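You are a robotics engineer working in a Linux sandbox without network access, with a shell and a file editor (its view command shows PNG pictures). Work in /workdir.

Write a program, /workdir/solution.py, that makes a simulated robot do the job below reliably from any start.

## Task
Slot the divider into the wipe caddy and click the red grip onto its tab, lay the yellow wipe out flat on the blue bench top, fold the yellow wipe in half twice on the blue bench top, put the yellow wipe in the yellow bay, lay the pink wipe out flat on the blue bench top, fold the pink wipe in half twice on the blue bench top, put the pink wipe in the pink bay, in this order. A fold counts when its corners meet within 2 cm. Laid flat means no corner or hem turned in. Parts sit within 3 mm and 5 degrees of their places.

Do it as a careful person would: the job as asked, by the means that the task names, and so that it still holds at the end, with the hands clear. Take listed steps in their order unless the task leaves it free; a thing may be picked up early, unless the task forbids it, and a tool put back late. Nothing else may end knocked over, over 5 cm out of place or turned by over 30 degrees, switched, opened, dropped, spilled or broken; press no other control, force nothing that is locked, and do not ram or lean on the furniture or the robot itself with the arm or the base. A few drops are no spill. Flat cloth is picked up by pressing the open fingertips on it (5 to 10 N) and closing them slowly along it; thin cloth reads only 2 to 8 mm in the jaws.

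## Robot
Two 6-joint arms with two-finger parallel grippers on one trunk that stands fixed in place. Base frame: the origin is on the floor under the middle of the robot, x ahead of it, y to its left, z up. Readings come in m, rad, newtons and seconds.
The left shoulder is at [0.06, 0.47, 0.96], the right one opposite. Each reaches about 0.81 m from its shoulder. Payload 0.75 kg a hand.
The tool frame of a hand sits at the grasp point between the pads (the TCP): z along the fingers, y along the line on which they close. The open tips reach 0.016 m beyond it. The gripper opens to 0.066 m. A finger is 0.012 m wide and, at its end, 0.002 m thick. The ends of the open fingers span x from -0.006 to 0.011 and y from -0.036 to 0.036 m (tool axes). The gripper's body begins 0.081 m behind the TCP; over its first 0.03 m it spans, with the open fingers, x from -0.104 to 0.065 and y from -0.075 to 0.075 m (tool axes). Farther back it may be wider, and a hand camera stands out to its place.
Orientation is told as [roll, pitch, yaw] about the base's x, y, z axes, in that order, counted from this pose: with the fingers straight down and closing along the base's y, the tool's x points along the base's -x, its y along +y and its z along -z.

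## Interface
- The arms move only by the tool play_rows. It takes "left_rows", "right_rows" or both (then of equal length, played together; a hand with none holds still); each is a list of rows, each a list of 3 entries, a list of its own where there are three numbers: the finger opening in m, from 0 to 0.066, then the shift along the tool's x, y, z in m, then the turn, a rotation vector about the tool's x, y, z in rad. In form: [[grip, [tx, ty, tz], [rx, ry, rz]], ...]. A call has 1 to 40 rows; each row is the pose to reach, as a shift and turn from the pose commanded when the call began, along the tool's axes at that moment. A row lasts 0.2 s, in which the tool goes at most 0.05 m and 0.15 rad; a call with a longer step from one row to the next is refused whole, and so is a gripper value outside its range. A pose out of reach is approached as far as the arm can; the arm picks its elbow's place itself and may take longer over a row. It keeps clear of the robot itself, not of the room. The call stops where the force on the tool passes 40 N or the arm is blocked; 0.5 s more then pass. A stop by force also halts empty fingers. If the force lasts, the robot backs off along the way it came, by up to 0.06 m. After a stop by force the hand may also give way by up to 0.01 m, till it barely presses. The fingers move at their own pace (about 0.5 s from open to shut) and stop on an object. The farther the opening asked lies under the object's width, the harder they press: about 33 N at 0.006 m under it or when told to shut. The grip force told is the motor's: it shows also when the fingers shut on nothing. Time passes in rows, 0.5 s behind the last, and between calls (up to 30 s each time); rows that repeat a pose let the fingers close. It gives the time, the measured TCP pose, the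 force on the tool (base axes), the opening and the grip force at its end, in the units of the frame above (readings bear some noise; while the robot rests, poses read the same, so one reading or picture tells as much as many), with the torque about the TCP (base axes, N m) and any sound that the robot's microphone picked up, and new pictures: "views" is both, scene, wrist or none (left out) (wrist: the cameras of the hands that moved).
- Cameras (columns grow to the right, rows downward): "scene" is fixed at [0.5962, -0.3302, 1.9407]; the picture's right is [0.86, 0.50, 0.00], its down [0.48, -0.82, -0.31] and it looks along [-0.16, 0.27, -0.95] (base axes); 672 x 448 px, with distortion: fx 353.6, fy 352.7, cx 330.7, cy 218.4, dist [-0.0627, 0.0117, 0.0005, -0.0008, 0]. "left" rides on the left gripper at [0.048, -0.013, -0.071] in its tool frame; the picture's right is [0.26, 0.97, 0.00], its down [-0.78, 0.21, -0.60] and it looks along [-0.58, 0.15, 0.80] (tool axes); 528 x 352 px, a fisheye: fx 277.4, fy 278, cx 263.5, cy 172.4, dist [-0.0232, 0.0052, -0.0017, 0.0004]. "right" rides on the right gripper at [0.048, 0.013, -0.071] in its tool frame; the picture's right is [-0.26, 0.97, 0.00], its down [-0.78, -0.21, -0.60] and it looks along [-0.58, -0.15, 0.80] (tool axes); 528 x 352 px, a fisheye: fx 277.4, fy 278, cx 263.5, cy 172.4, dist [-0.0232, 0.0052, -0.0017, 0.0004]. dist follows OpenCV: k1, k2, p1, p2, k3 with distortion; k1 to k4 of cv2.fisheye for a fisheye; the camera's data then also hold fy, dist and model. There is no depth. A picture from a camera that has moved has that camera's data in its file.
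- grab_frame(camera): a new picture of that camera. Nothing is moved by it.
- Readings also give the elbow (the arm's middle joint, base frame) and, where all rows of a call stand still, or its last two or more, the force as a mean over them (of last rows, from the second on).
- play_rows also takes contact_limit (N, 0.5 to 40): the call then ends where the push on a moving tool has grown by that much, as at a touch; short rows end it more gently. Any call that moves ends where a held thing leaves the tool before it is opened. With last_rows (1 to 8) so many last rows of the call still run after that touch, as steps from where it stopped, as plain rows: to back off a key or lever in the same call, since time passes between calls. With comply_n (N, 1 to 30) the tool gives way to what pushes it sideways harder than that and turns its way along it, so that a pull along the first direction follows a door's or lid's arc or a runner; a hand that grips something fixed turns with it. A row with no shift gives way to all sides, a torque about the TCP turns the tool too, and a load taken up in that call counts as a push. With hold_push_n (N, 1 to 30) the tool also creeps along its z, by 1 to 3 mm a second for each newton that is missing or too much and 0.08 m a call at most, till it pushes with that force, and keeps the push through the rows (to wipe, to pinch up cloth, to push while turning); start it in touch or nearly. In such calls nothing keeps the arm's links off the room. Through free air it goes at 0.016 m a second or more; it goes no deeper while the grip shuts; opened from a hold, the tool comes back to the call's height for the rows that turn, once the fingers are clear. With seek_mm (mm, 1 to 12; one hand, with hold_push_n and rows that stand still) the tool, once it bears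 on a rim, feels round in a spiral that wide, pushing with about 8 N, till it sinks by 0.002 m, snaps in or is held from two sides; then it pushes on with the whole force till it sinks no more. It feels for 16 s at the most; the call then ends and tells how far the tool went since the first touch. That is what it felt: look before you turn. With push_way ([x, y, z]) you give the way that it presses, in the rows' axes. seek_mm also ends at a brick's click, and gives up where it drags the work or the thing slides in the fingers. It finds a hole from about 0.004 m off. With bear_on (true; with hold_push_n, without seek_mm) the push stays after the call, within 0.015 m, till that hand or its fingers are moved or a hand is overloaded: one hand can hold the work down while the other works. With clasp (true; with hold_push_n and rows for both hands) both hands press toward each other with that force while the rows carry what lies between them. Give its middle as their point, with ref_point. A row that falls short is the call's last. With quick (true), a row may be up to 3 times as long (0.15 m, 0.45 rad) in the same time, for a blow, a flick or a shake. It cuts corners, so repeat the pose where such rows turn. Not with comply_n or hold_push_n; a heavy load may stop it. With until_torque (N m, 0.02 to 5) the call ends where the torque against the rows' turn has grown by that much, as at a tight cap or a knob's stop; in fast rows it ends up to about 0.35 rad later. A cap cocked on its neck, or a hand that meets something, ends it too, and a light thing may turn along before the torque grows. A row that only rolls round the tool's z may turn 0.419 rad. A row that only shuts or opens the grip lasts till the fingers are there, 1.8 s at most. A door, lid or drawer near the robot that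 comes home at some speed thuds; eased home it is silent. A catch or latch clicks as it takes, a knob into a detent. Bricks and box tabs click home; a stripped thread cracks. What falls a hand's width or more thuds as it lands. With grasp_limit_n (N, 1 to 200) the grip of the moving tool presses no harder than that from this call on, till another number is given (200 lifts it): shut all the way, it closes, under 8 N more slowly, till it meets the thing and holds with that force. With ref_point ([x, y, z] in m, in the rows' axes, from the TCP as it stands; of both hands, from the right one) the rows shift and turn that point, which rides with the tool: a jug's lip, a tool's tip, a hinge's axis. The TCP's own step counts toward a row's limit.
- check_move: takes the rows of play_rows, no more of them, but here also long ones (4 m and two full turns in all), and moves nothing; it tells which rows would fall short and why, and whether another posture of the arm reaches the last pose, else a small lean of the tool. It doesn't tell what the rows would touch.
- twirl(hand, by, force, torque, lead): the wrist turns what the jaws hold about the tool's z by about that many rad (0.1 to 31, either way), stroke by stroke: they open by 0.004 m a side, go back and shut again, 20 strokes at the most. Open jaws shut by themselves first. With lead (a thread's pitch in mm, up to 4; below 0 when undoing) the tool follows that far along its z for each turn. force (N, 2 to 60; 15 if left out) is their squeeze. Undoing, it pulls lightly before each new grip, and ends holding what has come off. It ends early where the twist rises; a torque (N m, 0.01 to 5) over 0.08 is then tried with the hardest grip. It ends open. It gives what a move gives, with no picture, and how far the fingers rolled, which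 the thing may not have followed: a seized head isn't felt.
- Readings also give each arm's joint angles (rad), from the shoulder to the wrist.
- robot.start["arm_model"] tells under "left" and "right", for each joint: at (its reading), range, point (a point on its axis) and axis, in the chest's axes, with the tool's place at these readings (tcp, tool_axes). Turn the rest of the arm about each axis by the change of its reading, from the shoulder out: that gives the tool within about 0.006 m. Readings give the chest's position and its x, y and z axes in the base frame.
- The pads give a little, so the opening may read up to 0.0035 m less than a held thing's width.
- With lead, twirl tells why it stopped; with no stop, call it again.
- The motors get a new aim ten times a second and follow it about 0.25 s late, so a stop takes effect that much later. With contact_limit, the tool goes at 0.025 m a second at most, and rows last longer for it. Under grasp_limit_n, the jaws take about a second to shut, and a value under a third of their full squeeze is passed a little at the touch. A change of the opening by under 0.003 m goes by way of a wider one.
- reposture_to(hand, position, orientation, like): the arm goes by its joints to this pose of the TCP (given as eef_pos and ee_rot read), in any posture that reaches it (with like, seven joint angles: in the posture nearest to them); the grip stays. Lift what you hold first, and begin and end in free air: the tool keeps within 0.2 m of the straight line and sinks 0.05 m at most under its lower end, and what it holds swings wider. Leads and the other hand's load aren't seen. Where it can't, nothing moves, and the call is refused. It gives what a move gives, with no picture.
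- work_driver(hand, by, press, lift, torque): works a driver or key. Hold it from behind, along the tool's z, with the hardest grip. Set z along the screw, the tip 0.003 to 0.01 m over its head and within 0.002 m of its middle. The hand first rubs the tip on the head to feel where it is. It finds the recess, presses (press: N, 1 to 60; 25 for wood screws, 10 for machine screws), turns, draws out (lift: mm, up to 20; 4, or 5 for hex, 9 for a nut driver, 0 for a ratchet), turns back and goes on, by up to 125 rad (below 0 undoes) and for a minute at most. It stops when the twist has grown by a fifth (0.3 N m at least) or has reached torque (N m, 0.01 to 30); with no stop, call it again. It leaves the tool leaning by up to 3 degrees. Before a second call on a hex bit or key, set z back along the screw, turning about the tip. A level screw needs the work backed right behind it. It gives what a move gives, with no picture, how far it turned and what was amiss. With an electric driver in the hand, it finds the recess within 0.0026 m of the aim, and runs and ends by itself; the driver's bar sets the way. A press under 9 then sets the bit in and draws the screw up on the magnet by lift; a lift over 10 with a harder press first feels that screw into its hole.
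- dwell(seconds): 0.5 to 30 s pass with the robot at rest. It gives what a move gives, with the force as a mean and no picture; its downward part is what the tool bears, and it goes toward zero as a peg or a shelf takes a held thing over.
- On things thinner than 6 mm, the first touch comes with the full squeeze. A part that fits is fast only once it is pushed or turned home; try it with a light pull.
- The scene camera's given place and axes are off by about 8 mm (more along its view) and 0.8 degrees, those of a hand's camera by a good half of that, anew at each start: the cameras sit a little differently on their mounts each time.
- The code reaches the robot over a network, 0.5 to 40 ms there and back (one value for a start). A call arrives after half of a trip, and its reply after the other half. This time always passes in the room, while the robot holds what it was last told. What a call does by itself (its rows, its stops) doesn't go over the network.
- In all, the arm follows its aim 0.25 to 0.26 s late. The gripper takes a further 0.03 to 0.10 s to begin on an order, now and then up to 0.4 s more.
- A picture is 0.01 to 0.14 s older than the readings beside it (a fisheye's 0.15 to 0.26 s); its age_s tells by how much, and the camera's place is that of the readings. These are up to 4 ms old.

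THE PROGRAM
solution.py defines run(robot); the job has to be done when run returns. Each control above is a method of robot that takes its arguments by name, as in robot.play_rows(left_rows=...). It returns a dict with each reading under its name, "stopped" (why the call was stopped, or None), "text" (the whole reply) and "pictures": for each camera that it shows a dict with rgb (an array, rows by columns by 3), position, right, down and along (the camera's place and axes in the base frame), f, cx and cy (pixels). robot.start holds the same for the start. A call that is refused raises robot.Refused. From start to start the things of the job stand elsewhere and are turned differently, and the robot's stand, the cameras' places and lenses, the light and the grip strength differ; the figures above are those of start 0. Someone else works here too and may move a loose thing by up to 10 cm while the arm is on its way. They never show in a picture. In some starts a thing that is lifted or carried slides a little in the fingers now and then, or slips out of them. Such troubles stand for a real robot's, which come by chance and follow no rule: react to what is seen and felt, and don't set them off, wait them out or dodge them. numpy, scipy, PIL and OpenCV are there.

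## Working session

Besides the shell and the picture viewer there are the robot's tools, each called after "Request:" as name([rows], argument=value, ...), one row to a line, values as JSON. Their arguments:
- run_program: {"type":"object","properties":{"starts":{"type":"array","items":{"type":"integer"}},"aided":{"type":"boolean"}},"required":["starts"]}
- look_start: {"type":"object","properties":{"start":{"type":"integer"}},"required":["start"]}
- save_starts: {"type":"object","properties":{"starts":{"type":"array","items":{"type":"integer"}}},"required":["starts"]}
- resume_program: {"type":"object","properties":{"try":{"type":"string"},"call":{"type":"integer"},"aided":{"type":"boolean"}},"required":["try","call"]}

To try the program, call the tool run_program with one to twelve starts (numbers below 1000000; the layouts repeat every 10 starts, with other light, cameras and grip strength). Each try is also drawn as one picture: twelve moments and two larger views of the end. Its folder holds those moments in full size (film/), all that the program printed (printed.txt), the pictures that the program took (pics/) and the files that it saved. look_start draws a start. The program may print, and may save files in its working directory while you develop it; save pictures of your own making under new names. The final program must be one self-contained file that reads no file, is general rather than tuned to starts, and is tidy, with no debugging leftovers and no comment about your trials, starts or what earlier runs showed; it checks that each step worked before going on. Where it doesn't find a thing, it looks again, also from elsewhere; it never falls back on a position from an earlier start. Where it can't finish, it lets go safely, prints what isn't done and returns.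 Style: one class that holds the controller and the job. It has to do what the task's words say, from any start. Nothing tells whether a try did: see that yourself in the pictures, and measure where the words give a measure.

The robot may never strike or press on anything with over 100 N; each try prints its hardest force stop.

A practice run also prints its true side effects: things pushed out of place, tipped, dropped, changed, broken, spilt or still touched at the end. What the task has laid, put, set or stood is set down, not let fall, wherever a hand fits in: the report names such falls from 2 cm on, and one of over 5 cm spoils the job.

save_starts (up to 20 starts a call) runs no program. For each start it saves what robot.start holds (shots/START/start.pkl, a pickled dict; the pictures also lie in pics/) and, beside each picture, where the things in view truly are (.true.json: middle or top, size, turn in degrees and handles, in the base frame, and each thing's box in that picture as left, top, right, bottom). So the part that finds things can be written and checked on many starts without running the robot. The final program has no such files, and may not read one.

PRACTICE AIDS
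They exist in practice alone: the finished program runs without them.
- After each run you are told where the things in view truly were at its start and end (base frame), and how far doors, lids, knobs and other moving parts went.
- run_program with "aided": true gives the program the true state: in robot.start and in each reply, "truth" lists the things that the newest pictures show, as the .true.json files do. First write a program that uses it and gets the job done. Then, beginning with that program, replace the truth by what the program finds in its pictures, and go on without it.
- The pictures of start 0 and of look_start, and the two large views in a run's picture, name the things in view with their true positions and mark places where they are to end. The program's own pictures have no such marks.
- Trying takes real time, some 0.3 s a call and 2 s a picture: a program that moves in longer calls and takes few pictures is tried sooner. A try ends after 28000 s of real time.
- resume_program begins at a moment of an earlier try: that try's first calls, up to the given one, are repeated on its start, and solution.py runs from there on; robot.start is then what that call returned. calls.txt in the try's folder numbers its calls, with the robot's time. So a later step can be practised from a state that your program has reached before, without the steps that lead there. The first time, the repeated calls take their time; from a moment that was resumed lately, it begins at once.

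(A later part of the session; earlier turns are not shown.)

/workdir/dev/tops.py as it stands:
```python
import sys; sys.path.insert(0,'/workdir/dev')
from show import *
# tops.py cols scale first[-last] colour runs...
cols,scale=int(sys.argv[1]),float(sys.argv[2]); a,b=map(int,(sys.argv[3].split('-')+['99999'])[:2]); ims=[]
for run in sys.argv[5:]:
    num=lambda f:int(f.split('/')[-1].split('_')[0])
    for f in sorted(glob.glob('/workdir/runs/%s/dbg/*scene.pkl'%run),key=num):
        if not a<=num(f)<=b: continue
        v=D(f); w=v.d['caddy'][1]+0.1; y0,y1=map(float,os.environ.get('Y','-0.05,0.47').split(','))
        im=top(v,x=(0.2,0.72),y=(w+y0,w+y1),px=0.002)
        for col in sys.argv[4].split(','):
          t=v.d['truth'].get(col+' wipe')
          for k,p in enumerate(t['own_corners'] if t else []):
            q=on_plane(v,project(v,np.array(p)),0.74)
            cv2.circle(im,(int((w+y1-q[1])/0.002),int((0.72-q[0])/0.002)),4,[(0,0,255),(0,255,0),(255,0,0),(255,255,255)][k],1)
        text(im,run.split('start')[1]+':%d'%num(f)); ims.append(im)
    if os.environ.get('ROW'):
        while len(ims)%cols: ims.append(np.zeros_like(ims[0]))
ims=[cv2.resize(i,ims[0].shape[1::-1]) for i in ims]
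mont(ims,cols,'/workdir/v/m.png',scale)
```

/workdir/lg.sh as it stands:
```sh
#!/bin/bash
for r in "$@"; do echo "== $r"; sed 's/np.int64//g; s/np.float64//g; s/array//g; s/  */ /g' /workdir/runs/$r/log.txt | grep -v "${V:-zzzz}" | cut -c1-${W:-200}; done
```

```bash
cd /workdir; for r in $(ls runs | tail -4); do V='CHECK\|trays\|down\|fit_c\|sight_part\|worked\|home\|above\|taken\|QUAD\|\] at \|room\|\] corner\|rim \|lay from\|laid \|held ' W=150 ./lg.sh $r; done | cut -c1-150 > /tmp/o.txt; wc /tmp/o.txt; grep '==\|STEP\|TROUBLE\|STATE\|FAILED\|Error\|STOP' /tmp/o.txt | sed 's/\[\[.*\]\] //'
```

```text
  316  4299 23832 /tmp/o.txt
== 086_start0
 raise RuntimeError("the divider does not go into its slots")
RuntimeError: the divider does not go into its slots
== 086_start2
[86 157s 233r] STATE yellow open 0.19 top 80 sides [89, 114, 148, 198] xy 233 3d 234
[86 157s 233r] STEP yellow lay_out
[151 284s 851r] STATE yellow open 0.58 top 25 sides [205, 237, 161, 278] xy 354 3d 354
[151 284s 851r] STEP yellow lay_out
[177 328s 1017r] STATE yellow open 0.99 top 11 sides [290, 287, 291, 288] xy 414 3d 414
[177 328s 1017r] STEP yellow fold_over
[203 360s 1109r] STATE yellow open 0.5 top 16 sides [12, 276, 6, 289] xy 289 3d 289
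[203 360s 1109r] STEP yellow turn_strip
[213 387s 1161r] STATE yellow open 0.5 top 14 sides [12, 274, 6, 288] xy 288 3d 288
[213 387s 1161r] STEP yellow fold_again
[245 436s 1329r] STATE yellow open 0.27 top 34 sides [10, 24, 18, 52] xy 40 3d 52
[245 436s 1329r] STEP yellow turn_pack
[254 463s 1405r] STATE yellow open 0.26 top 34 sides [9, 24, 18, 50] xy 37 3d 50
[254 463s 1405r] STEP yellow stow
[269 490s 1516r] STATE yellow open 0.28 top 29 sides [7, 28, 12, 43] xy 36 3d 43
[270 490s 1517r] STATE pink open 0.32 top 66 sides [96, 98, 142, 238] xy 238 3d 238
[270 490s 1517r] STEP pink lay_out
[270 490s 1517r] TROUBLE the wipe is out of reach
[277 497s 1528r] STATE pink open 0.32 top 66 sides [96, 98, 142, 238] xy 238 3d 238
[277 497s 1528r] STEP pink lay_out
[277 497s 1528r] TROUBLE the wipe is out of reach
[284 503s 1539r] STATE pink open 0.32 top 66 sides [96, 98, 142, 238] xy 238 3d 238
[284 503s 1539r] STEP pink lay_out
[284 503s 1539r] TROUBLE the wipe is out of reach
[291 509s 1551r] STATE pink open 0.32 top 66 sides [96, 98, 142, 238] xy 238 3d 238
[291 509s 1551r] STEP pink lay_out
[367 682s 2352r] STATE pink open 0.89 top 26 sides [257, 233, 296, 297] xy 388 3d 388
[367 682s 2352r] STEP pink lay_out
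[390 724s 2516r] STATE pink open 0.99 top 21 sides [291, 290, 291, 289] xy 411 3d 411
[390 724s 2516r] STEP pink fold_over
[416 756s 2634r] STATE pink open 0.51 top 21 sides [294, 24, 281, 7] xy 294 3d 294
[416 756s 2634r] STEP pink turn_strip
[426 783s 2712r] STATE pink open 0.5 top 21 sides [292, 22, 279, 7] xy 292 3d 292
[426 783s 2712r] STEP pink fold_again
[458 833s 2933r] STATE pink open 0.26 top 20 sides [11, 10, 17, 7] xy 17 3d 17
[458 833s 2933r] STEP pink turn_pack
[473 870s 3055r] STATE pink open 0.24 top 36 sides [18, 13, 14, 2] xy 13 3d 18
[473 870s 3055r] STEP pink stow
[488 898s 3173r] STATE pink open 0.27 top 32 sides [22, 33, 15, 3] xy 32 3d 33
[488 898s 3173r] FAILED the pink wipe does not lie folded in its bay
== 086_start8
[86 149s 237r] STATE yellow open 0.27 top 53 sides [102, 108, 162, 214] xy 260 3d 260
[86 149s 237r] STEP yellow lay_out
[101 191s 411r] TROUBLE no corner of the wipe shows
[109 213s 497r] STATE yellow open 0.29 top 39 sides [214, 171, 108, 57] xy 270 3d 271
[109 213s 497r] STEP yellow lay_out
[169 334s 1075r] STATE yellow open 0.78 top 24 sides [241, 294, 154, 253] xy 337 3d 337
[169 334s 1075r] STEP yellow lay_out
[191 374s 1202r] STATE yellow open 0.82 top 16 sides [243, 293, 166, 280] xy 358 3d 358
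[191 374s 1202r] STEP yellow lay_out
[249 499s 1844r] STATE yellow open 0.76 top 25 sides [238, 285, 231, 238] xy 352 3d 352
[249 499s 1844r] STEP yellow lay_out
[258 513s 1889r] TROUBLE the wipe is not in the fingers
[265 527s 1936r] STATE yellow open 0.76 top 21 sides [233, 289, 221, 243] xy 353 3d 353
[265 527s 1936r] STEP yellow lay_out
[288 567s 2098r] STATE yellow open 0.97 top 28 sides [291, 286, 279, 264] xy 406 3d 406
[288 567s 2098r] STEP yellow lay_out
[294 579s 2121r] TROUBLE the fingers have met something
[302 601s 2164r] STATE yellow open 0.97 top 28 sides [291, 286, 279, 264] xy 406 3d 406
[302 601s 2164r] STEP yellow lay_out
[362 730s 2793r] STATE yellow open 0.96 top 15 sides [266, 292, 294, 282] xy 401 3d 401
[362 730s 2793r] STEP yellow lay_out
[371 750s 2843r] STATE yellow open 0.9 top 8 sides [277, 277, 291, 270] xy 396 3d 397
[380 764s 2890r] TROUBLE the wipe is not in the fingers
[387 778s 2946r] STATE yellow open 0.92 top 9 sides [280, 274, 287, 278] xy 397 3d 398
[387 778s 2946r] STEP yellow lay_out
[409 819s 3113r] STATE yellow open 0.99 top 17 sides [286, 282, 280, 287] xy 410 3d 410
[409 819s 3113r] FAILED the yellow wipe does not lie folded in its bay
== 086_start9
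[99 174s 266r] STATE yellow open 0.29 top 54 sides [121, 103, 164, 216] xy 261 3d 261
[99 174s 266r] STEP yellow lay_out
[164 299s 860r] STATE yellow open 0.93 top 18 sides [291, 281, 268, 278] xy 412 3d 412
[164 299s 860r] STEP yellow lay_out
[188 339s 1009r] STATE yellow open 0.98 top 13 sides [283, 287, 289, 286] xy 414 3d 414
[188 339s 1009r] STEP yellow lay_out
[211 380s 1138r] STATE yellow open 0.99 top 12 sides [278, 282, 282, 278] xy 415 3d 415
[211 380s 1138r] STEP yellow lay_out
[271 506s 1754r] STATE yellow open 0.88 top 24 sides [281, 284, 259, 250] xy 411 3d 41
[271 506s 1754r] STEP yellow lay_out
[293 545s 1891r] STATE yellow open 0.98 top 13 sides [284, 277, 277, 278] xy 414 3d 414
[293 545s 1891r] STEP yellow lay_out
[315 584s 2034r] STATE yellow open 0.98 top 10 sides [277, 275, 279, 273] xy 415 3d 415
[315 584s 2034r] STEP yellow lay_out
[337 639s 2311r] TROUBLE the wipe is not in the fingers
[345 662s 2418r] STATE yellow open 0.34 top 44 sides [49, 86, 126, 134] xy 173 3d 178
[345 662s 2418r] STEP yellow lay_out
[409 785s 3077r] STATE yellow open 0.98 top 11 sides [283, 276, 275, 286] xy 419 3d 419
[409 785s 3077r] STEP yellow lay_out
[430 825s 3224r] STATE yellow open 0.97 top 10 sides [273, 280, 275, 272] xy 412 3d 412
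[430 825s 3224r] STEP yellow lay_out
[453 865s 3360r] STATE yellow open 0.96 top 11 sides [252, 277, 278, 251] xy 413 3d 413
[453 865s 3360r] FAILED the yellow wipe does not lie folded in its bay
```

```bash
cd /workdir && V='CHECK\|trays' W=200 ./lg.sh 086_start0 | head -40; V='CHECK\|trays\|down\|fit_c\|sight_part\|worked\|home\|above\|taken\|rim \|STEP' W=190 ./lg.sh 086_start9 | sed 's/ [0-9]*r\]/]/'
```

```text
== 086_start0
[25 58s 76r] steady True
[26 58s 77r] fit_caddy 198 198 [-0.2 0.1 -3.7]
[29 64s 85r] sight_part [0.7 0.3 7. ] share 0.52 truth err (([-2.2, -0.8]), (0.5))
[32 69s 91r] sight_part [-0.6 -0.5 1.2] share 0.57 truth err (([-2.8, -1.3]), (0.5))
[35 74s 97r] taken 0.0029
[39 81s 110r] fit_caddy 106 98 [-0.7 0.4 3.2]
[40 81s 111r] above [0.451, -0.251, 0.83] 90.0 1 [0.796, 0.864] tool err [-3.6 -1.8 -5.4] 0.0029
[42 87s 120r] worked 0.0026
[45 90s 126r] home 0.017486674922228884
[49 93s 133r] fit_caddy 106 106 [ 0.1 1.9 -0.5]
[50 93s 134r] above [0.455, -0.249, 0.833] 90.0 11 [0.782, 0.883] tool err [-0.1 -0.4 -3.6] 0.0029
[52 99s 144r] worked -0.0012
[55 102s 149r] home 0.01773697867303725
[59 105s 154r] fit_caddy 106 104 [0.7 1.2 4.4]
[60 105s 155r] above [0.455, -0.248, 0.835] 89.0 11 [0.784, 0.886] tool err [-0.2 0.5 -1.3] 0.0029
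[62 111s 163r] worked -0.0022
[65 114s 169r] home 0.017538728514317037
[69 117s 175r] fit_caddy 106 100 [0.5 1.5 4. ]
[70 117s 176r] above [0.455, -0.248, 0.834] 90.0 11 [0.784, 0.885] tool err [-0.2 1.2 -1.9] 0.0029
[72 123s 188r] worked -0.0013
[75 126s 193r] home 0.017816813851420754
[75 126s 193r] Traceback (most recent call last):
 File "solution.py", line 1991, in run
 exec(open('/workdir/cmd.txt').read(), {**globals(), 'job': job, 'start': start})
 ~~~~^^^^^^^^^^^^^^^^^^^^^^^^^^^^^^^^^^^^^^^^^^^^^^^^^^^^^^^^^^^^^^^^^^^^^^^^^^^^
 File "<string>", line 1, in <module>
 File "solution.py", line 1170, in slot_divider
 raise RuntimeError("the divider does not go into its slots")
RuntimeError: the divider does not go into its slots

== 086_start9
[25 58s] steady True
[67 122s] TEXT ['heard: snap']
[73 129s] tray black [ 0.6443 0.0402 -0.2793] [0.5793 0.1202 1.5697] left 0.5
[86 155s] tray black [0.5785 0.1196 1.5359] [0.7035 0.1196 1.5697] left 0.5
[99 174s] STATE yellow [[318, 520, 5], [332, 418, 5], [422, 281, 1], [254, 417, 2]] open 0.29 top 54 sides [121, 103, 164, 216] xy 261 3d 261
[99 174s] QUAD None
[99 174s] edges []
[99 174s] SCRATCH
[100 174s] grab left [340. 514. 742.] 0.0 0.0 (0, [-22, 6, 5])
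[107 188s] pinched [0.0018]
[111 208s] length 0.325 [[18, -6, -8], [22, -27, -218], [-58, 28, -336], [-22, 30, -188]]
[117 223s] catch right scene->wrist [ 2. -4.] out -1.44 truth (2, [-2, 2, 3])
[121 228s] pinched [0.0018]
[135 242s] span 0.389 reached 0.3741 [0.002, 0.0018] yaws [0.0, -0.0] [[16, 195, -8], [-3, 17, -160], [-5, -186, 0], [-3, 51, -142]]
[137 245s] lay from 0.38 [[22, 186, -5], [18, 11, -182], [-5, -175, -3], [18, 49, -166]]
[145 264s] catch left scene->wrist [3. 1.] out 0.03 truth (1, [3, 1, 1])
[149 270s] pinched [0.0022]
[157 280s] span 0.282 reached 0.2666 [0.0024, 0.0015] yaws [-2.36, 2.36] [[9, 157, -274], [-2, 135, -1], [-3, -134, -1], [83, -81, -251]]
[159 283s] lay from 0.35 [[17, 173, -267], [1, 130, -1], [-2, -131, -2], [57, -100, -273]]
[164 299s] STATE yellow [[577, 208, 1], [298, 178, 9], [293, -90, 13], [571, -83, 2]] open 0.93 top 18 sides [291, 281, 268, 278] xy 412 3d 412
[164 299s] QUAD ([[298, -82], [573, -85], [582, 204], [290, 185]], 'sides', [274, 288, 293, 267], 'gaps', [1, 5, 9, 8], 'bends', [3, 4, 2, 2])
[164 299s] edges [(-0.0, (0.016)), (-1.6, (0.022)), (1.7, (0.023)), (-3.1, (0.038))]
[168 306s] catch right scene->wrist [ 3. -3.] out -0.82 truth (3, [-1, 1, 2])
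[169 306s] catch left scene->wrist [2. 6.] out 0.87 truth (0, [3, 1, 1])
[173 312s] pinched [0.0018, 0.002]
[181 321s] span 0.302 reached 0.2824 [0.0024, 0.0015] yaws [-2.36, 2.35] [[-4, 142, 9], [-1, 109, -270], [8, -170, -267], [-7, -139, -9]]
[181 321s] RELAY
[183 324s] lay from 0.35 [[-4, 139, 5], [-10, 103, -271], [-16, -173, -260], [0, -135, -4]]
[188 339s] STATE yellow [[285, 194, 10], [572, 196, 1], [584, -93, 5], [298, -89, 13]] open 0.98 top 13 sides [283, 287, 289, 286] xy 414 3d 414
[188 339s] QUAD ([[289, -98], [581, -97], [573, 192], [285, 189]], 'sides', [292, 288, 287, 288], 'gaps', [12, 3, 4, 1], 'bends', [1, 2, 3, 2])
[188 339s] edges [(0.0, (0.011)), (1.6, (0.012)), (-1.6, (0.028)), (-3.1, (0.03))]
[192 346s] catch right scene->wrist [5. 1.] out -0.68 truth (2, [-2, 0, 5])
[193 346s] catch left scene->wrist [0. 4.] out 0.84 truth (1, [3, 2, 1])
[197 353s] pinched [0.002, 0.0022]
[204 361s] span 0.290 reached 0.2735 [0.002, 0.0026] yaws [-2.36, 2.35] [[8, 167, -268], [-5, 135, 0], [0, -143, 7], [-1, -117, -278]]
[204 361s] RELAY
[206 364s] lay from 0.35 [[11, 167, -265], [1, 130, -2], [-3, -143, 4], [8, -119, -276]]
[211 380s] STATE yellow [[580, 195, 1], [298, 188, 8], [281, -93, 12], [559, -82, 1]] open 0.99 top 12 sides [278, 282, 282, 278] xy 415 3d 415
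[211 380s] QUAD ([[280, -94], [571, -99], [580, 191], [289, 195]], 'sides', [291, 290, 291, 289], 'gaps', [6, 12, 6, 9], 'bends', [4, 1, 2, 1])
[211 380s] SCRATCH
[212 380s] grab left [562. 174. 742.] 0.0 0.0 (0, [18, 21, 1])
[219 399s] pinched [0.0024]
[223 418s] length 0.356 [[18, -13, 31], [20, 5, -231], [-71, -41, -325], [13, -8, -227]]
[229 433s] catch right scene->wrist [-12. 2.] out -2.28 truth (2, [5, -4, 24])
[233 438s] pinched [0.002]
[244 450s] span 0.384 reached 0.3713 [0.0024, 0.0022] yaws [-0.0, 0.0] [[25, 188, 25], [-59, -3, -131], [-9, -186, 17], [-27, 11, -165]]
[246 454s] lay from 0.38 [[8, 184, 31], [-42, 1, -161], [-17, -180, 4], [-12, 18, -194]]
[254 473s] catch left scene->wrist [ 1. -4.] out 0.06 truth (3, [1, 5, 1])
[258 479s] pinched [0.002]
[264 487s] span 0.258 reached 0.2452 [0.002, 0.0022] yaws [-2.36, 2.36] [[9, 171, -264], [-9, -110, -261], [-4, -127, 14], [2, 127, 0]]
[266 491s] lay from 0.35 [[1, 171, -263], [-1, -112, -261], [-12, -130, 6], [2, 122, -2]]
[271 506s] STATE yellow [[559, 177, 4], [511, -103, 1], [252, -96, 12], [279, 153, 11]] open 0.88 top 24 sides [281, 284, 259, 250] xy 411 3d 411
[271 506s] QUAD ([[262, -70], [525, -121], [564, 173], [273, 163]], 'sides', [268, 296, 291, 233], 'gaps', [3, 15, 8, 8], 'bends', [20, 4, 2, 4])
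[271 506s] edges [(-0.1, (0.024)), (1.6, (0.027)), (-1.6, (0.052)), (3.1, (0.051))]
[275 513s] catch right scene->wrist [8. 2.] out -0.84 truth (1, [-13, 3, 1])
[276 513s] catch left scene->wrist [5. 3.] out 0.76 truth (0, [0, 3, 4])
[280 519s] pinched [0.0022, 0.0018]
[286 526s] span 0.278 reached 0.2625 [0.002, 0.0022] yaws [-2.36, 2.36] [[1, 135, 5], [-1, -133, -6], [28, -162, -266], [4, 102, -269]]
[286 526s] RELAY
[288 530s] lay from 0.35 [[0, 133, 2], [0, -127, -3], [-14, -165, -263], [0, 103, -269]]
[293 545s] STATE yellow [[287, 194, 3], [297, -83, 8], [573, -105, 8], [570, 173, 1]] open 0.98 top 13 sides [284, 277, 277, 278] xy 414 3d 414
[293 545s] QUAD ([[282, -99], [574, -105], [575, 180], [287, 192]], 'sides', [292, 285, 288, 291], 'gaps', [14, 3, 7, 5], 'bends', [2, 3, 2, 1])
[293 545s] edges [(0.0, (0.031)), (1.5, (0.027))]
[297 552s] catch right scene->wrist [ 9. -0.] out -0.91 truth (2, [-3, 2, 8])
[298 552s] catch left scene->wrist [-1. 2.] out 0.82 truth (3, [4, -6, 1])
[302 558s] pinched [0.002, 0.0024]
[308 566s] span 0.278 reached 0.2669 [0.0024, 0.002] yaws [-2.36, 2.35] [[4, 178, -255], [4, -95, -268], [-1, -135, 0], [-5, 130, 2]]
[308 566s] RELAY
[310 569s] lay from 0.35 [[-20, 177, -254], [-1, -96, -266], [-1, -134, -2], [-3, 128, 0]]
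[315 584s] STATE yellow [[569, 215, 4], [565, -60, 1], [288, -91, 6], [294, 182, 10]] open 0.98 top 10 sides [277, 275, 279, 273] xy 415 3d 415
[315 584s] QUAD ([[289, -94], [579, -76], [570, 211], [283, 196]], 'sides', [291, 286, 288, 290], 'gaps', [4, 13, 4, 12], 'bends', [2, 2, 3, 1])
[315 584s] edges []
[315 584s] SCRATCH
[316 584s] grab left [302. -82. 742.] 0.0 0.22 (2, [-14, -9, 6])
[323 600s] pinched [0.0024]
[327 619s] length 0.355 [[22, -3, -363], [5, 33, -229], [13, -17, 14], [-30, -19, -226]]
[333 633s] catch right scene->wrist [-1. -9.] out -1.77 truth (0, [-2, 2, 6])
[337 639s] STOP stopped in row 3 (right hand): the held thing left the tool; the commanded pose is now the measured one
[337 639s] pinched [0.0007]
[337 639s] TROUBLE the wipe is not in the fingers
[345 662s] STATE yellow [[443, 87, 4], [392, 156, 1], [276, 132, 44], [394, 83, 5]] open 0.34 top 44 sides [49, 86, 126, 134] xy 173 3d 178
[345 662s] QUAD None
[345 662s] SCRATCH
[346 662s] grab left [274. 118. 742.] 0.0 0.0 (2, [2, 14, 44])
[353 677s] pinched [0.0029]
[357 695s] length 0.330 [[-48, -1, -325], [33, 28, -181], [-3, 5, 32], [39, -2, -231]]
[363 710s] catch right scene->wrist [-7. -7.] out -1.65 truth (0, [0, 2, 3])
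[367 716s] pinched [0.0013]
[379 728s] span 0.370 reached 0.3582 [0.0029, 0.0015] yaws [-0.0, 0.0] [[-5, -178, 4], [26, 42, -131], [-3, 183, 27], [24, 22, -175]]
[381 731s] lay from 0.38 [[-7, -170, -1], [28, 44, -137], [-17, 175, 18], [27, 19, -181]]
[389 750s] catch left scene->wrist [-1. 6.] out 0.33 truth (3, [-6, -6, 12])
[393 756s] pinched [0.0015]
[402 766s] span 0.294 reached 0.2763 [0.0015, 0.0013] yaws [-2.36, 2.36] [[-4, -139, 4], [8, -81, -266], [46, 162, -249], [-10, 137, 9]]
[404 770s] lay from 0.35 [[-4, -136, 1], [23, -76, -267], [37, 174, -247], [-9, 136, 3]]
[409 785s] STATE yellow [[282, -87, 4], [557, -60, 10], [572, 215, 7], [287, 196, 1]] open 0.98 top 11 sides [283, 276, 275, 286] xy 419 3d 419
[409 785s] QUAD ([[283, -88], [570, -76], [572, 212], [282, 200]], 'sides', [288, 289, 291, 288], 'gaps', [3, 12, 3, 7], 'bends', [2, 2, 2, 3])
[409 785s] edges [(1.6, (0.025)), (3.1, (0.025))]
[413 794s] catch right scene->wrist [7. 9.] out 2.36 truth (3, [-6, -8, 1])
[414 794s] catch left scene->wrist [-0. 3.] out 0.81 truth (2, [0, 3, 7])
[418 800s] pinched [0.0015, 0.0018]
[423 806s] span 0.266 reached 0.2539 [0.0018, 0.0015] yaws [0.79, 2.38] [[19, -142, -276], [43, 125, -245], [-6, 127, 7], [10, -140, -12]]
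[423 806s] RELAY
[425 810s] lay from 0.35 [[13, -148, -270], [60, 115, -238], [-8, 125, 3], [13, -137, -7]]
[430 825s] STATE yellow [[580, -95, 9], [559, 184, 10], [284, 191, 5], [308, -80, 1]] open 0.97 top 10 sides [273, 280, 275, 272] xy 412 3d 412
[430 825s] QUAD ([[289, -98], [580, -97], [575, 192], [286, 194]], 'sides', [291, 288, 289, 292], 'gaps', [17, 4, 10, 7], 'bends', [2, 1, 2, 4])
[430 825s] edges [(0.0, (0.027)), (1.6, (0.034))]
[434 832s] catch right scene->wrist [ 5. -3.] out -0.73 truth (0, [-4, -1, 9])
[435 832s] catch left scene->wrist [-6. 9.] out 0.80 truth (1, [-1, -11, 10])
[439 838s] pinched [0.002, 0.0015]
[446 846s] span 0.290 reached 0.2727 [0.0015, 0.0022] yaws [-2.36, 2.35] [[-4, -136, -1], [-12, 131, 4], [4, 172, -252], [10, -102, -259]]
[446 846s] RELAY
[448 849s] lay from 0.35 [[-4, -133, -1], [-8, 129, -4], [-11, 168, -251], [16, -102, -259]]
[453 865s] STATE yellow [[286, -94, 5], [289, 183, 1], [566, 209, 1], [532, -40, 1]] open 0.96 top 11 sides [252, 277, 278, 251] xy 413 3d 413
[453 865s] QUAD ([[287, -101], [573, -78], [567, 207], [276, 191]], 'sides', [287, 286, 291, 292], 'gaps', [7, 39, 8, 11], 'bends', [27, 27, 2, 2])
[453 865s] FAILED the yellow wipe does not lie folded in its bay
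```

```bash
cd /workdir && python3 dev/tops.py 8 0.8 100 yellow 086_start9
```

```text
(no output)
```

View /workdir/v/m.png

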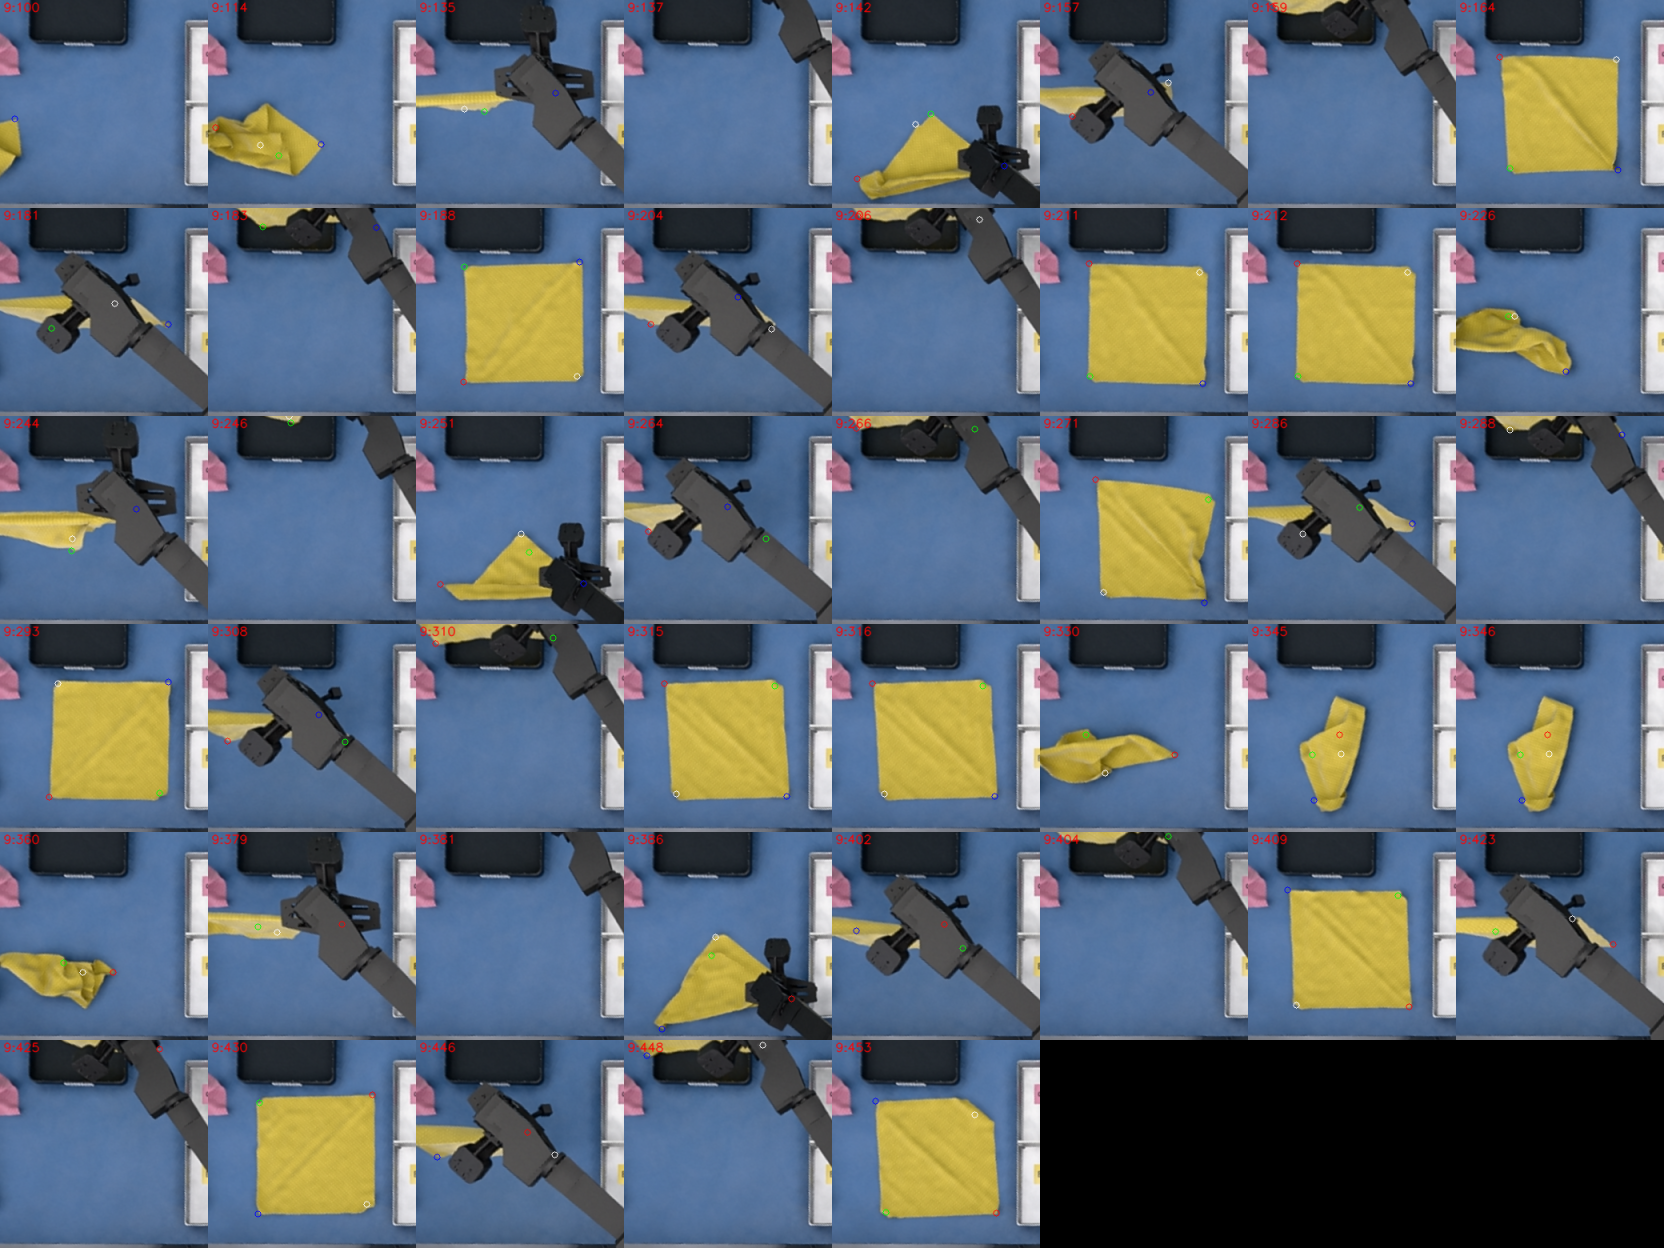

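```bash
cd /workdir; wc -l dev/*.py solution.py; cat b.sh; cat dev/const.py dev/geo.py
```

```text
    31 dev/base.py
   130 dev/cloth.py
    73 dev/cloth_old.py
    87 dev/const.py
   402 dev/core.py
    60 dev/dbg.py
    56 dev/exp1.py
   123 dev/exp10.py
    82 dev/exp11.py
    50 dev/exp2.py
    25 dev/exp3.py
    34 dev/exp4.py
    25 dev/exp5.py
     9 dev/exp6.py
     8 dev/exp7.py
    38 dev/exp8.py
    31 dev/exp9.py
   118 dev/expb.py
    62 dev/expf.py
    21 dev/expp.py
   479 dev/expt.py
   145 dev/fold.py
   109 dev/geo.py
    93 dev/harness.py
    34 dev/job.py
    20 dev/multi.py
     6 dev/off.py
   135 dev/parts.py
     7 dev/pl.py
    73 dev/pvis.py
    74 dev/shape.py
    23 dev/sheet.py
    32 dev/show.py
   230 dev/spread.py
   198 dev/spread_084.py
   156 dev/spread_old.py
    38 dev/t_cam.py
    12 dev/t_err.py
    28 dev/t_err2.py
    20 dev/t_err3.py
    27 dev/t_err4.py
    15 dev/t_far.py
    13 dev/t_far2.py
    39 dev/t_finger.py
    17 dev/t_k.py
    20 dev/t_lag.py
    14 dev/t_span.py
    21 dev/t_tray.py
    18 dev/tools.py
    20 dev/tops.py
   111 dev/trays.py
    10 dev/trk.py
   310 dev/vis.py
  1993 solution.py
  6005 total
#!/bin/bash
cd /workdir; ./build.sh core.py parts.py trays.py cloth.py spread.py fold.py job.py "$@" harness.py dbg.py
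"""Fits a divider and its grip into a wipe caddy, then spreads, folds and stows two wipes.

The arms first calibrate themselves on the bench and the caddy. From then on all poses are
true poses in the base frame, in metres and radians.
"""
from contextlib import suppress
from itertools import product
from types import SimpleNamespace

import cv2
import numpy as np
from scipy import ndimage
from scipy.optimize import least_squares
from scipy.spatial import KDTree
from scipy.spatial.transform import Rotation

HANDS = ("left", "right")
SIDE = {"left": 1, "right": -1}
OTHER = {"left": "right", "right": "left"}
TRIES = 4
ROUNDS = 10
UP = np.array([0.0, 0.0, 1.0])
DOWN = np.diag([-1.0, 1.0, -1.0])

# The arms. Joints: base, shoulder, elbow, forearm roll, wrist, tool roll.
REACH_MARGIN = 0.02
SAG = np.array([0.0, 0.015, 0.010, 0.0, 0.001, 0.0])
STICTION = np.array([0.003, 0.009, 0.008, 0.0015, 0.002, 0.004])
STIFFNESS = np.array([250.0, 250.0, 250.0, 80.0, 80.0, 50.0])
OPEN = 0.066
TIP = 0.016
FINGER_MIDDLE = 0.0027
PAD_MIDDLE = np.array([0.0015, 0.0, -0.007])
# Straight edges of a finger (tool axes, y from its pad): one end, the other end, the way out.
FINGER_EDGES = np.array([[[-0.0021, 0.0, TIP], [-0.0146, 0.0034, -0.019], [-1, -1, 0]],
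                         [[0.0075, 0.0, TIP], [-0.0021, 0.0, TIP], [0, -1, 1]],
                         [[0.0075, 0.0022, TIP], [0.0116, 0.0108, -0.004], [1, 1, 0]]])
# Balls that cover a gripper (tool axes): x, y, z and radius.
HAND_BALLS = np.array([[0.002, -0.01, 0.0, 0.011], [0.002, 0.01, 0.0, 0.011], [0, -0.015, -0.024, 0.018],
                       [0, 0.015, -0.024, 0.018], [0, -0.03, -0.055, 0.025], [0, 0.03, -0.055, 0.025],
                       [0, -0.05, -0.09, 0.032], [0, 0.05, -0.09, 0.032], [-0.08, 0, -0.105, 0.034],
                       [0.042, 0, -0.085, 0.034], [0, 0, -0.145, 0.045], [0, 0, -0.2, 0.045]])
PLATFORM_X, PLATFORM_Z = 0.16, 0.83
NEAREST = 0.28

# The things. The caddy's own x runs from the yellow bay to the pink one.
BENCH_Z = 0.74
BENCH_SIZE = (0.59, 1.29)
CADDY_SIZE = (0.40, 0.20)
CADDY_FLOOR = BENCH_Z + 0.004
CADDY_RIM = BENCH_Z + 0.04
LABEL_SIZE = (0.05, 0.13)
LABEL_X = {"yellow": -0.07, "pink": 0.13}
BAY_SIZE = (0.196, 0.196)
BAY_X = {"yellow": -0.10, "pink": 0.10}
REST_SIZE = (0.12, 0.044)
REST_SEAT = BENCH_Z + 0.006
GRIP_SIZE = (0.05, 0.018, 0.022)
DIVIDER_HEIGHT, TAB_HEIGHT = 0.048, 0.018
# The boxes of the two parts: middle and size, from the middle of the part's lower side.
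DIVIDER = np.array([[[0, 0, DIVIDER_HEIGHT / 2], [0.192, 0.004, DIVIDER_HEIGHT]],
                    [[0, 0, DIVIDER_HEIGHT + TAB_HEIGHT / 2], [0.036, 0.004, TAB_HEIGHT]]])
GRIP = np.array([[[0, 0, GRIP_SIZE[2] / 2], GRIP_SIZE]])
GRIP_SEAT = CADDY_FLOOR + 0.052
GRIP_TOP = GRIP_SEAT + GRIP_SIZE[2]
TRAY_SIZE = (0.24, 0.19)
TRAY_RIM = BENCH_Z + 0.025
OVERHANG = 0.008
WIPE = 0.29
WIPE_THICKNESS = 0.0022
PINCH_PUSH = 7.0
# Pinches across a border: how far the fingertips stand inside and outside it, and the step between them.
HEM = (0.025, 0.008, 0.002)
SPINE = (0.025, 0.012, 0.0045)
SQUEEZE_DEPTH, SQUEEZE_WIDTH, SQUEEZE_PUSH = 0.014, 0.046, 5.0
SLIDE_PUSH = 4.0
# The fingertips' way in the first fold, in two legs: how far short of the far edge, and how high.
FIRST_FOLD = (((0.135, 0.10), (0.085, 0.068)), ((0.044, 0.04), (0.012, 0.02)))
# In the second: how far the right hand is short, how far the left leads, how high, and the share of the right's turn.
SECOND_FOLD = ((0.215, 0.0, 0.125, 0.4), (0.145, 0.013, 0.10, 0.7), (0.098, 0.026, 0.06, 0.9), (0.07, 0.038, 0.025, 1.0))
# Into a bay: the caddy's own y, and how high.
OVER_RIM = ((0.115, 0.07), (0.05, 0.07), (0.0, 0.06), (-0.04, 0.04), (-0.06, 0.015))

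# The level map onto which pictures are drawn: its corner, its cells and their size.
MAP_CORNER = np.array([0.05, -0.80])
MAP_SHAPE = (450, 850)
CELL = 0.002


# ---------------------------------------------------------------- geometry

def unit(v):
    v = np.asarray(v, float)
    return v / max(np.linalg.norm(v), 1e-12)


def wrap(angle, period=2 * np.pi):
    return (angle + period / 2) % period - period / 2


def heading(v):
    return float(np.arctan2(v[1], v[0]))


def way(angle):
    return np.array([np.cos(angle), np.sin(angle), 0.0])


def at(xy, z):
    return np.array([xy[0], xy[1], z], float)


def between(rows, steps):
    """Rows of a table at fractional indices."""
    return np.stack([np.interp(steps, np.arange(len(rows)), column) for column in np.transpose(rows)], -1)


def turn(vector):
    return cv2.Rodrigues(np.asarray(vector, float))[0]


def turn_of(matrix):
    return Rotation.from_matrix(matrix).as_rotvec()


def rot_z(a):
    c, s = np.cos(a), np.sin(a)
    return np.array([[c, -s, 0], [s, c, 0], [0, 0, 1.0]])


def rot_y(a):
    c, s = np.cos(a), np.sin(a)
    return np.array([[c, 0, s], [0, 1.0, 0], [-s, 0, c]])


def attitude(yaw, lean=0.0, toward=None):
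    """Tool axes: turned by yaw, the fingertips leaning from straight down toward a heading."""
    toward = yaw if toward is None else toward
    return turn(lean * way(toward - np.pi / 2)) @ rot_z(yaw) @ DOWN


def from_rpy(angles):
    return Rotation.from_euler("xyz", angles).as_matrix() @ DOWN


def to_rpy(axes):
    return Rotation.from_matrix(axes @ DOWN).as_euler("xyz")


def camera_of(picture):
    """A picture's place and axes (columns: right, down, along)."""
    axes = np.column_stack([picture["right"], picture["down"], picture["along"]])
    u, _, vt = np.linalg.svd(axes)
    return np.array(picture["position"], float), u @ vt


def to_pixels(lens, local):
    """Pixels of points that are given in the camera's own axes."""
    local = np.asarray(local, float)
    x, y, z = local[..., 0], local[..., 1], local[..., 2]
    k = lens["dist"]
    if lens["model"] == "fisheye":
        r = np.hypot(x, y) + 1e-12
        t = np.arctan2(r, z)
        t2 = np.minimum(t * t, 2.5)
        scale = t * (1 + t2 * (k[0] + t2 * (k[1] + t2 * (k[2] + t2 * k[3])))) / r
        u, v = x * scale, y * scale
    else:
        z = np.maximum(z, 1e-6)
        x, y = x / z, y / z
        r2 = np.minimum(x * x + y * y, 2.5)
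        scale = 1 + r2 * (k[0] + r2 * (k[1] + r2 * k[4]))
        u = x * scale + 2 * k[2] * x * y + k[3] * (r2 + 2 * x * x)
        v = y * scale + k[2] * (r2 + 2 * y * y) + 2 * k[3] * x * y
    return np.stack([lens["f"] * u + lens["cx"], lens["fy"] * v + lens["cy"]], -1)


def to_rays(lens, pixels):
    """Unit rays of pixels, in the camera's own axes."""
    pixels = np.asarray(pixels, float)
    flat = pixels.reshape(-1, 2)
    k = np.asarray(lens["dist"], float)
    if lens["model"] == "fisheye":
        xy = (flat - [lens["cx"], lens["cy"]]) / [lens["f"], lens["fy"]]
        r = np.linalg.norm(xy, axis=1) + 1e-12
        t = r.copy()
        for _ in range(6):
            t2 = t * t
            t = r / (1 + t2 * (k[0] + t2 * (k[1] + t2 * (k[2] + t2 * k[3]))))
        rays = np.column_stack([xy * (np.sin(t) / r)[:, None], np.cos(t)])
    else:
        matrix = np.array([[lens["f"], 0, lens["cx"]], [0, lens["fy"], lens["cy"]], [0, 0, 1.0]])
        xy = cv2.undistortPoints(flat[:, None], matrix, k)[:, 0] if len(flat) else flat
        rays = np.column_stack([xy, np.ones(len(xy))])
        rays /= np.linalg.norm(rays, axis=1, keepdims=True)
    return rays.reshape(pixels.shape[:-1] + (3,))
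```

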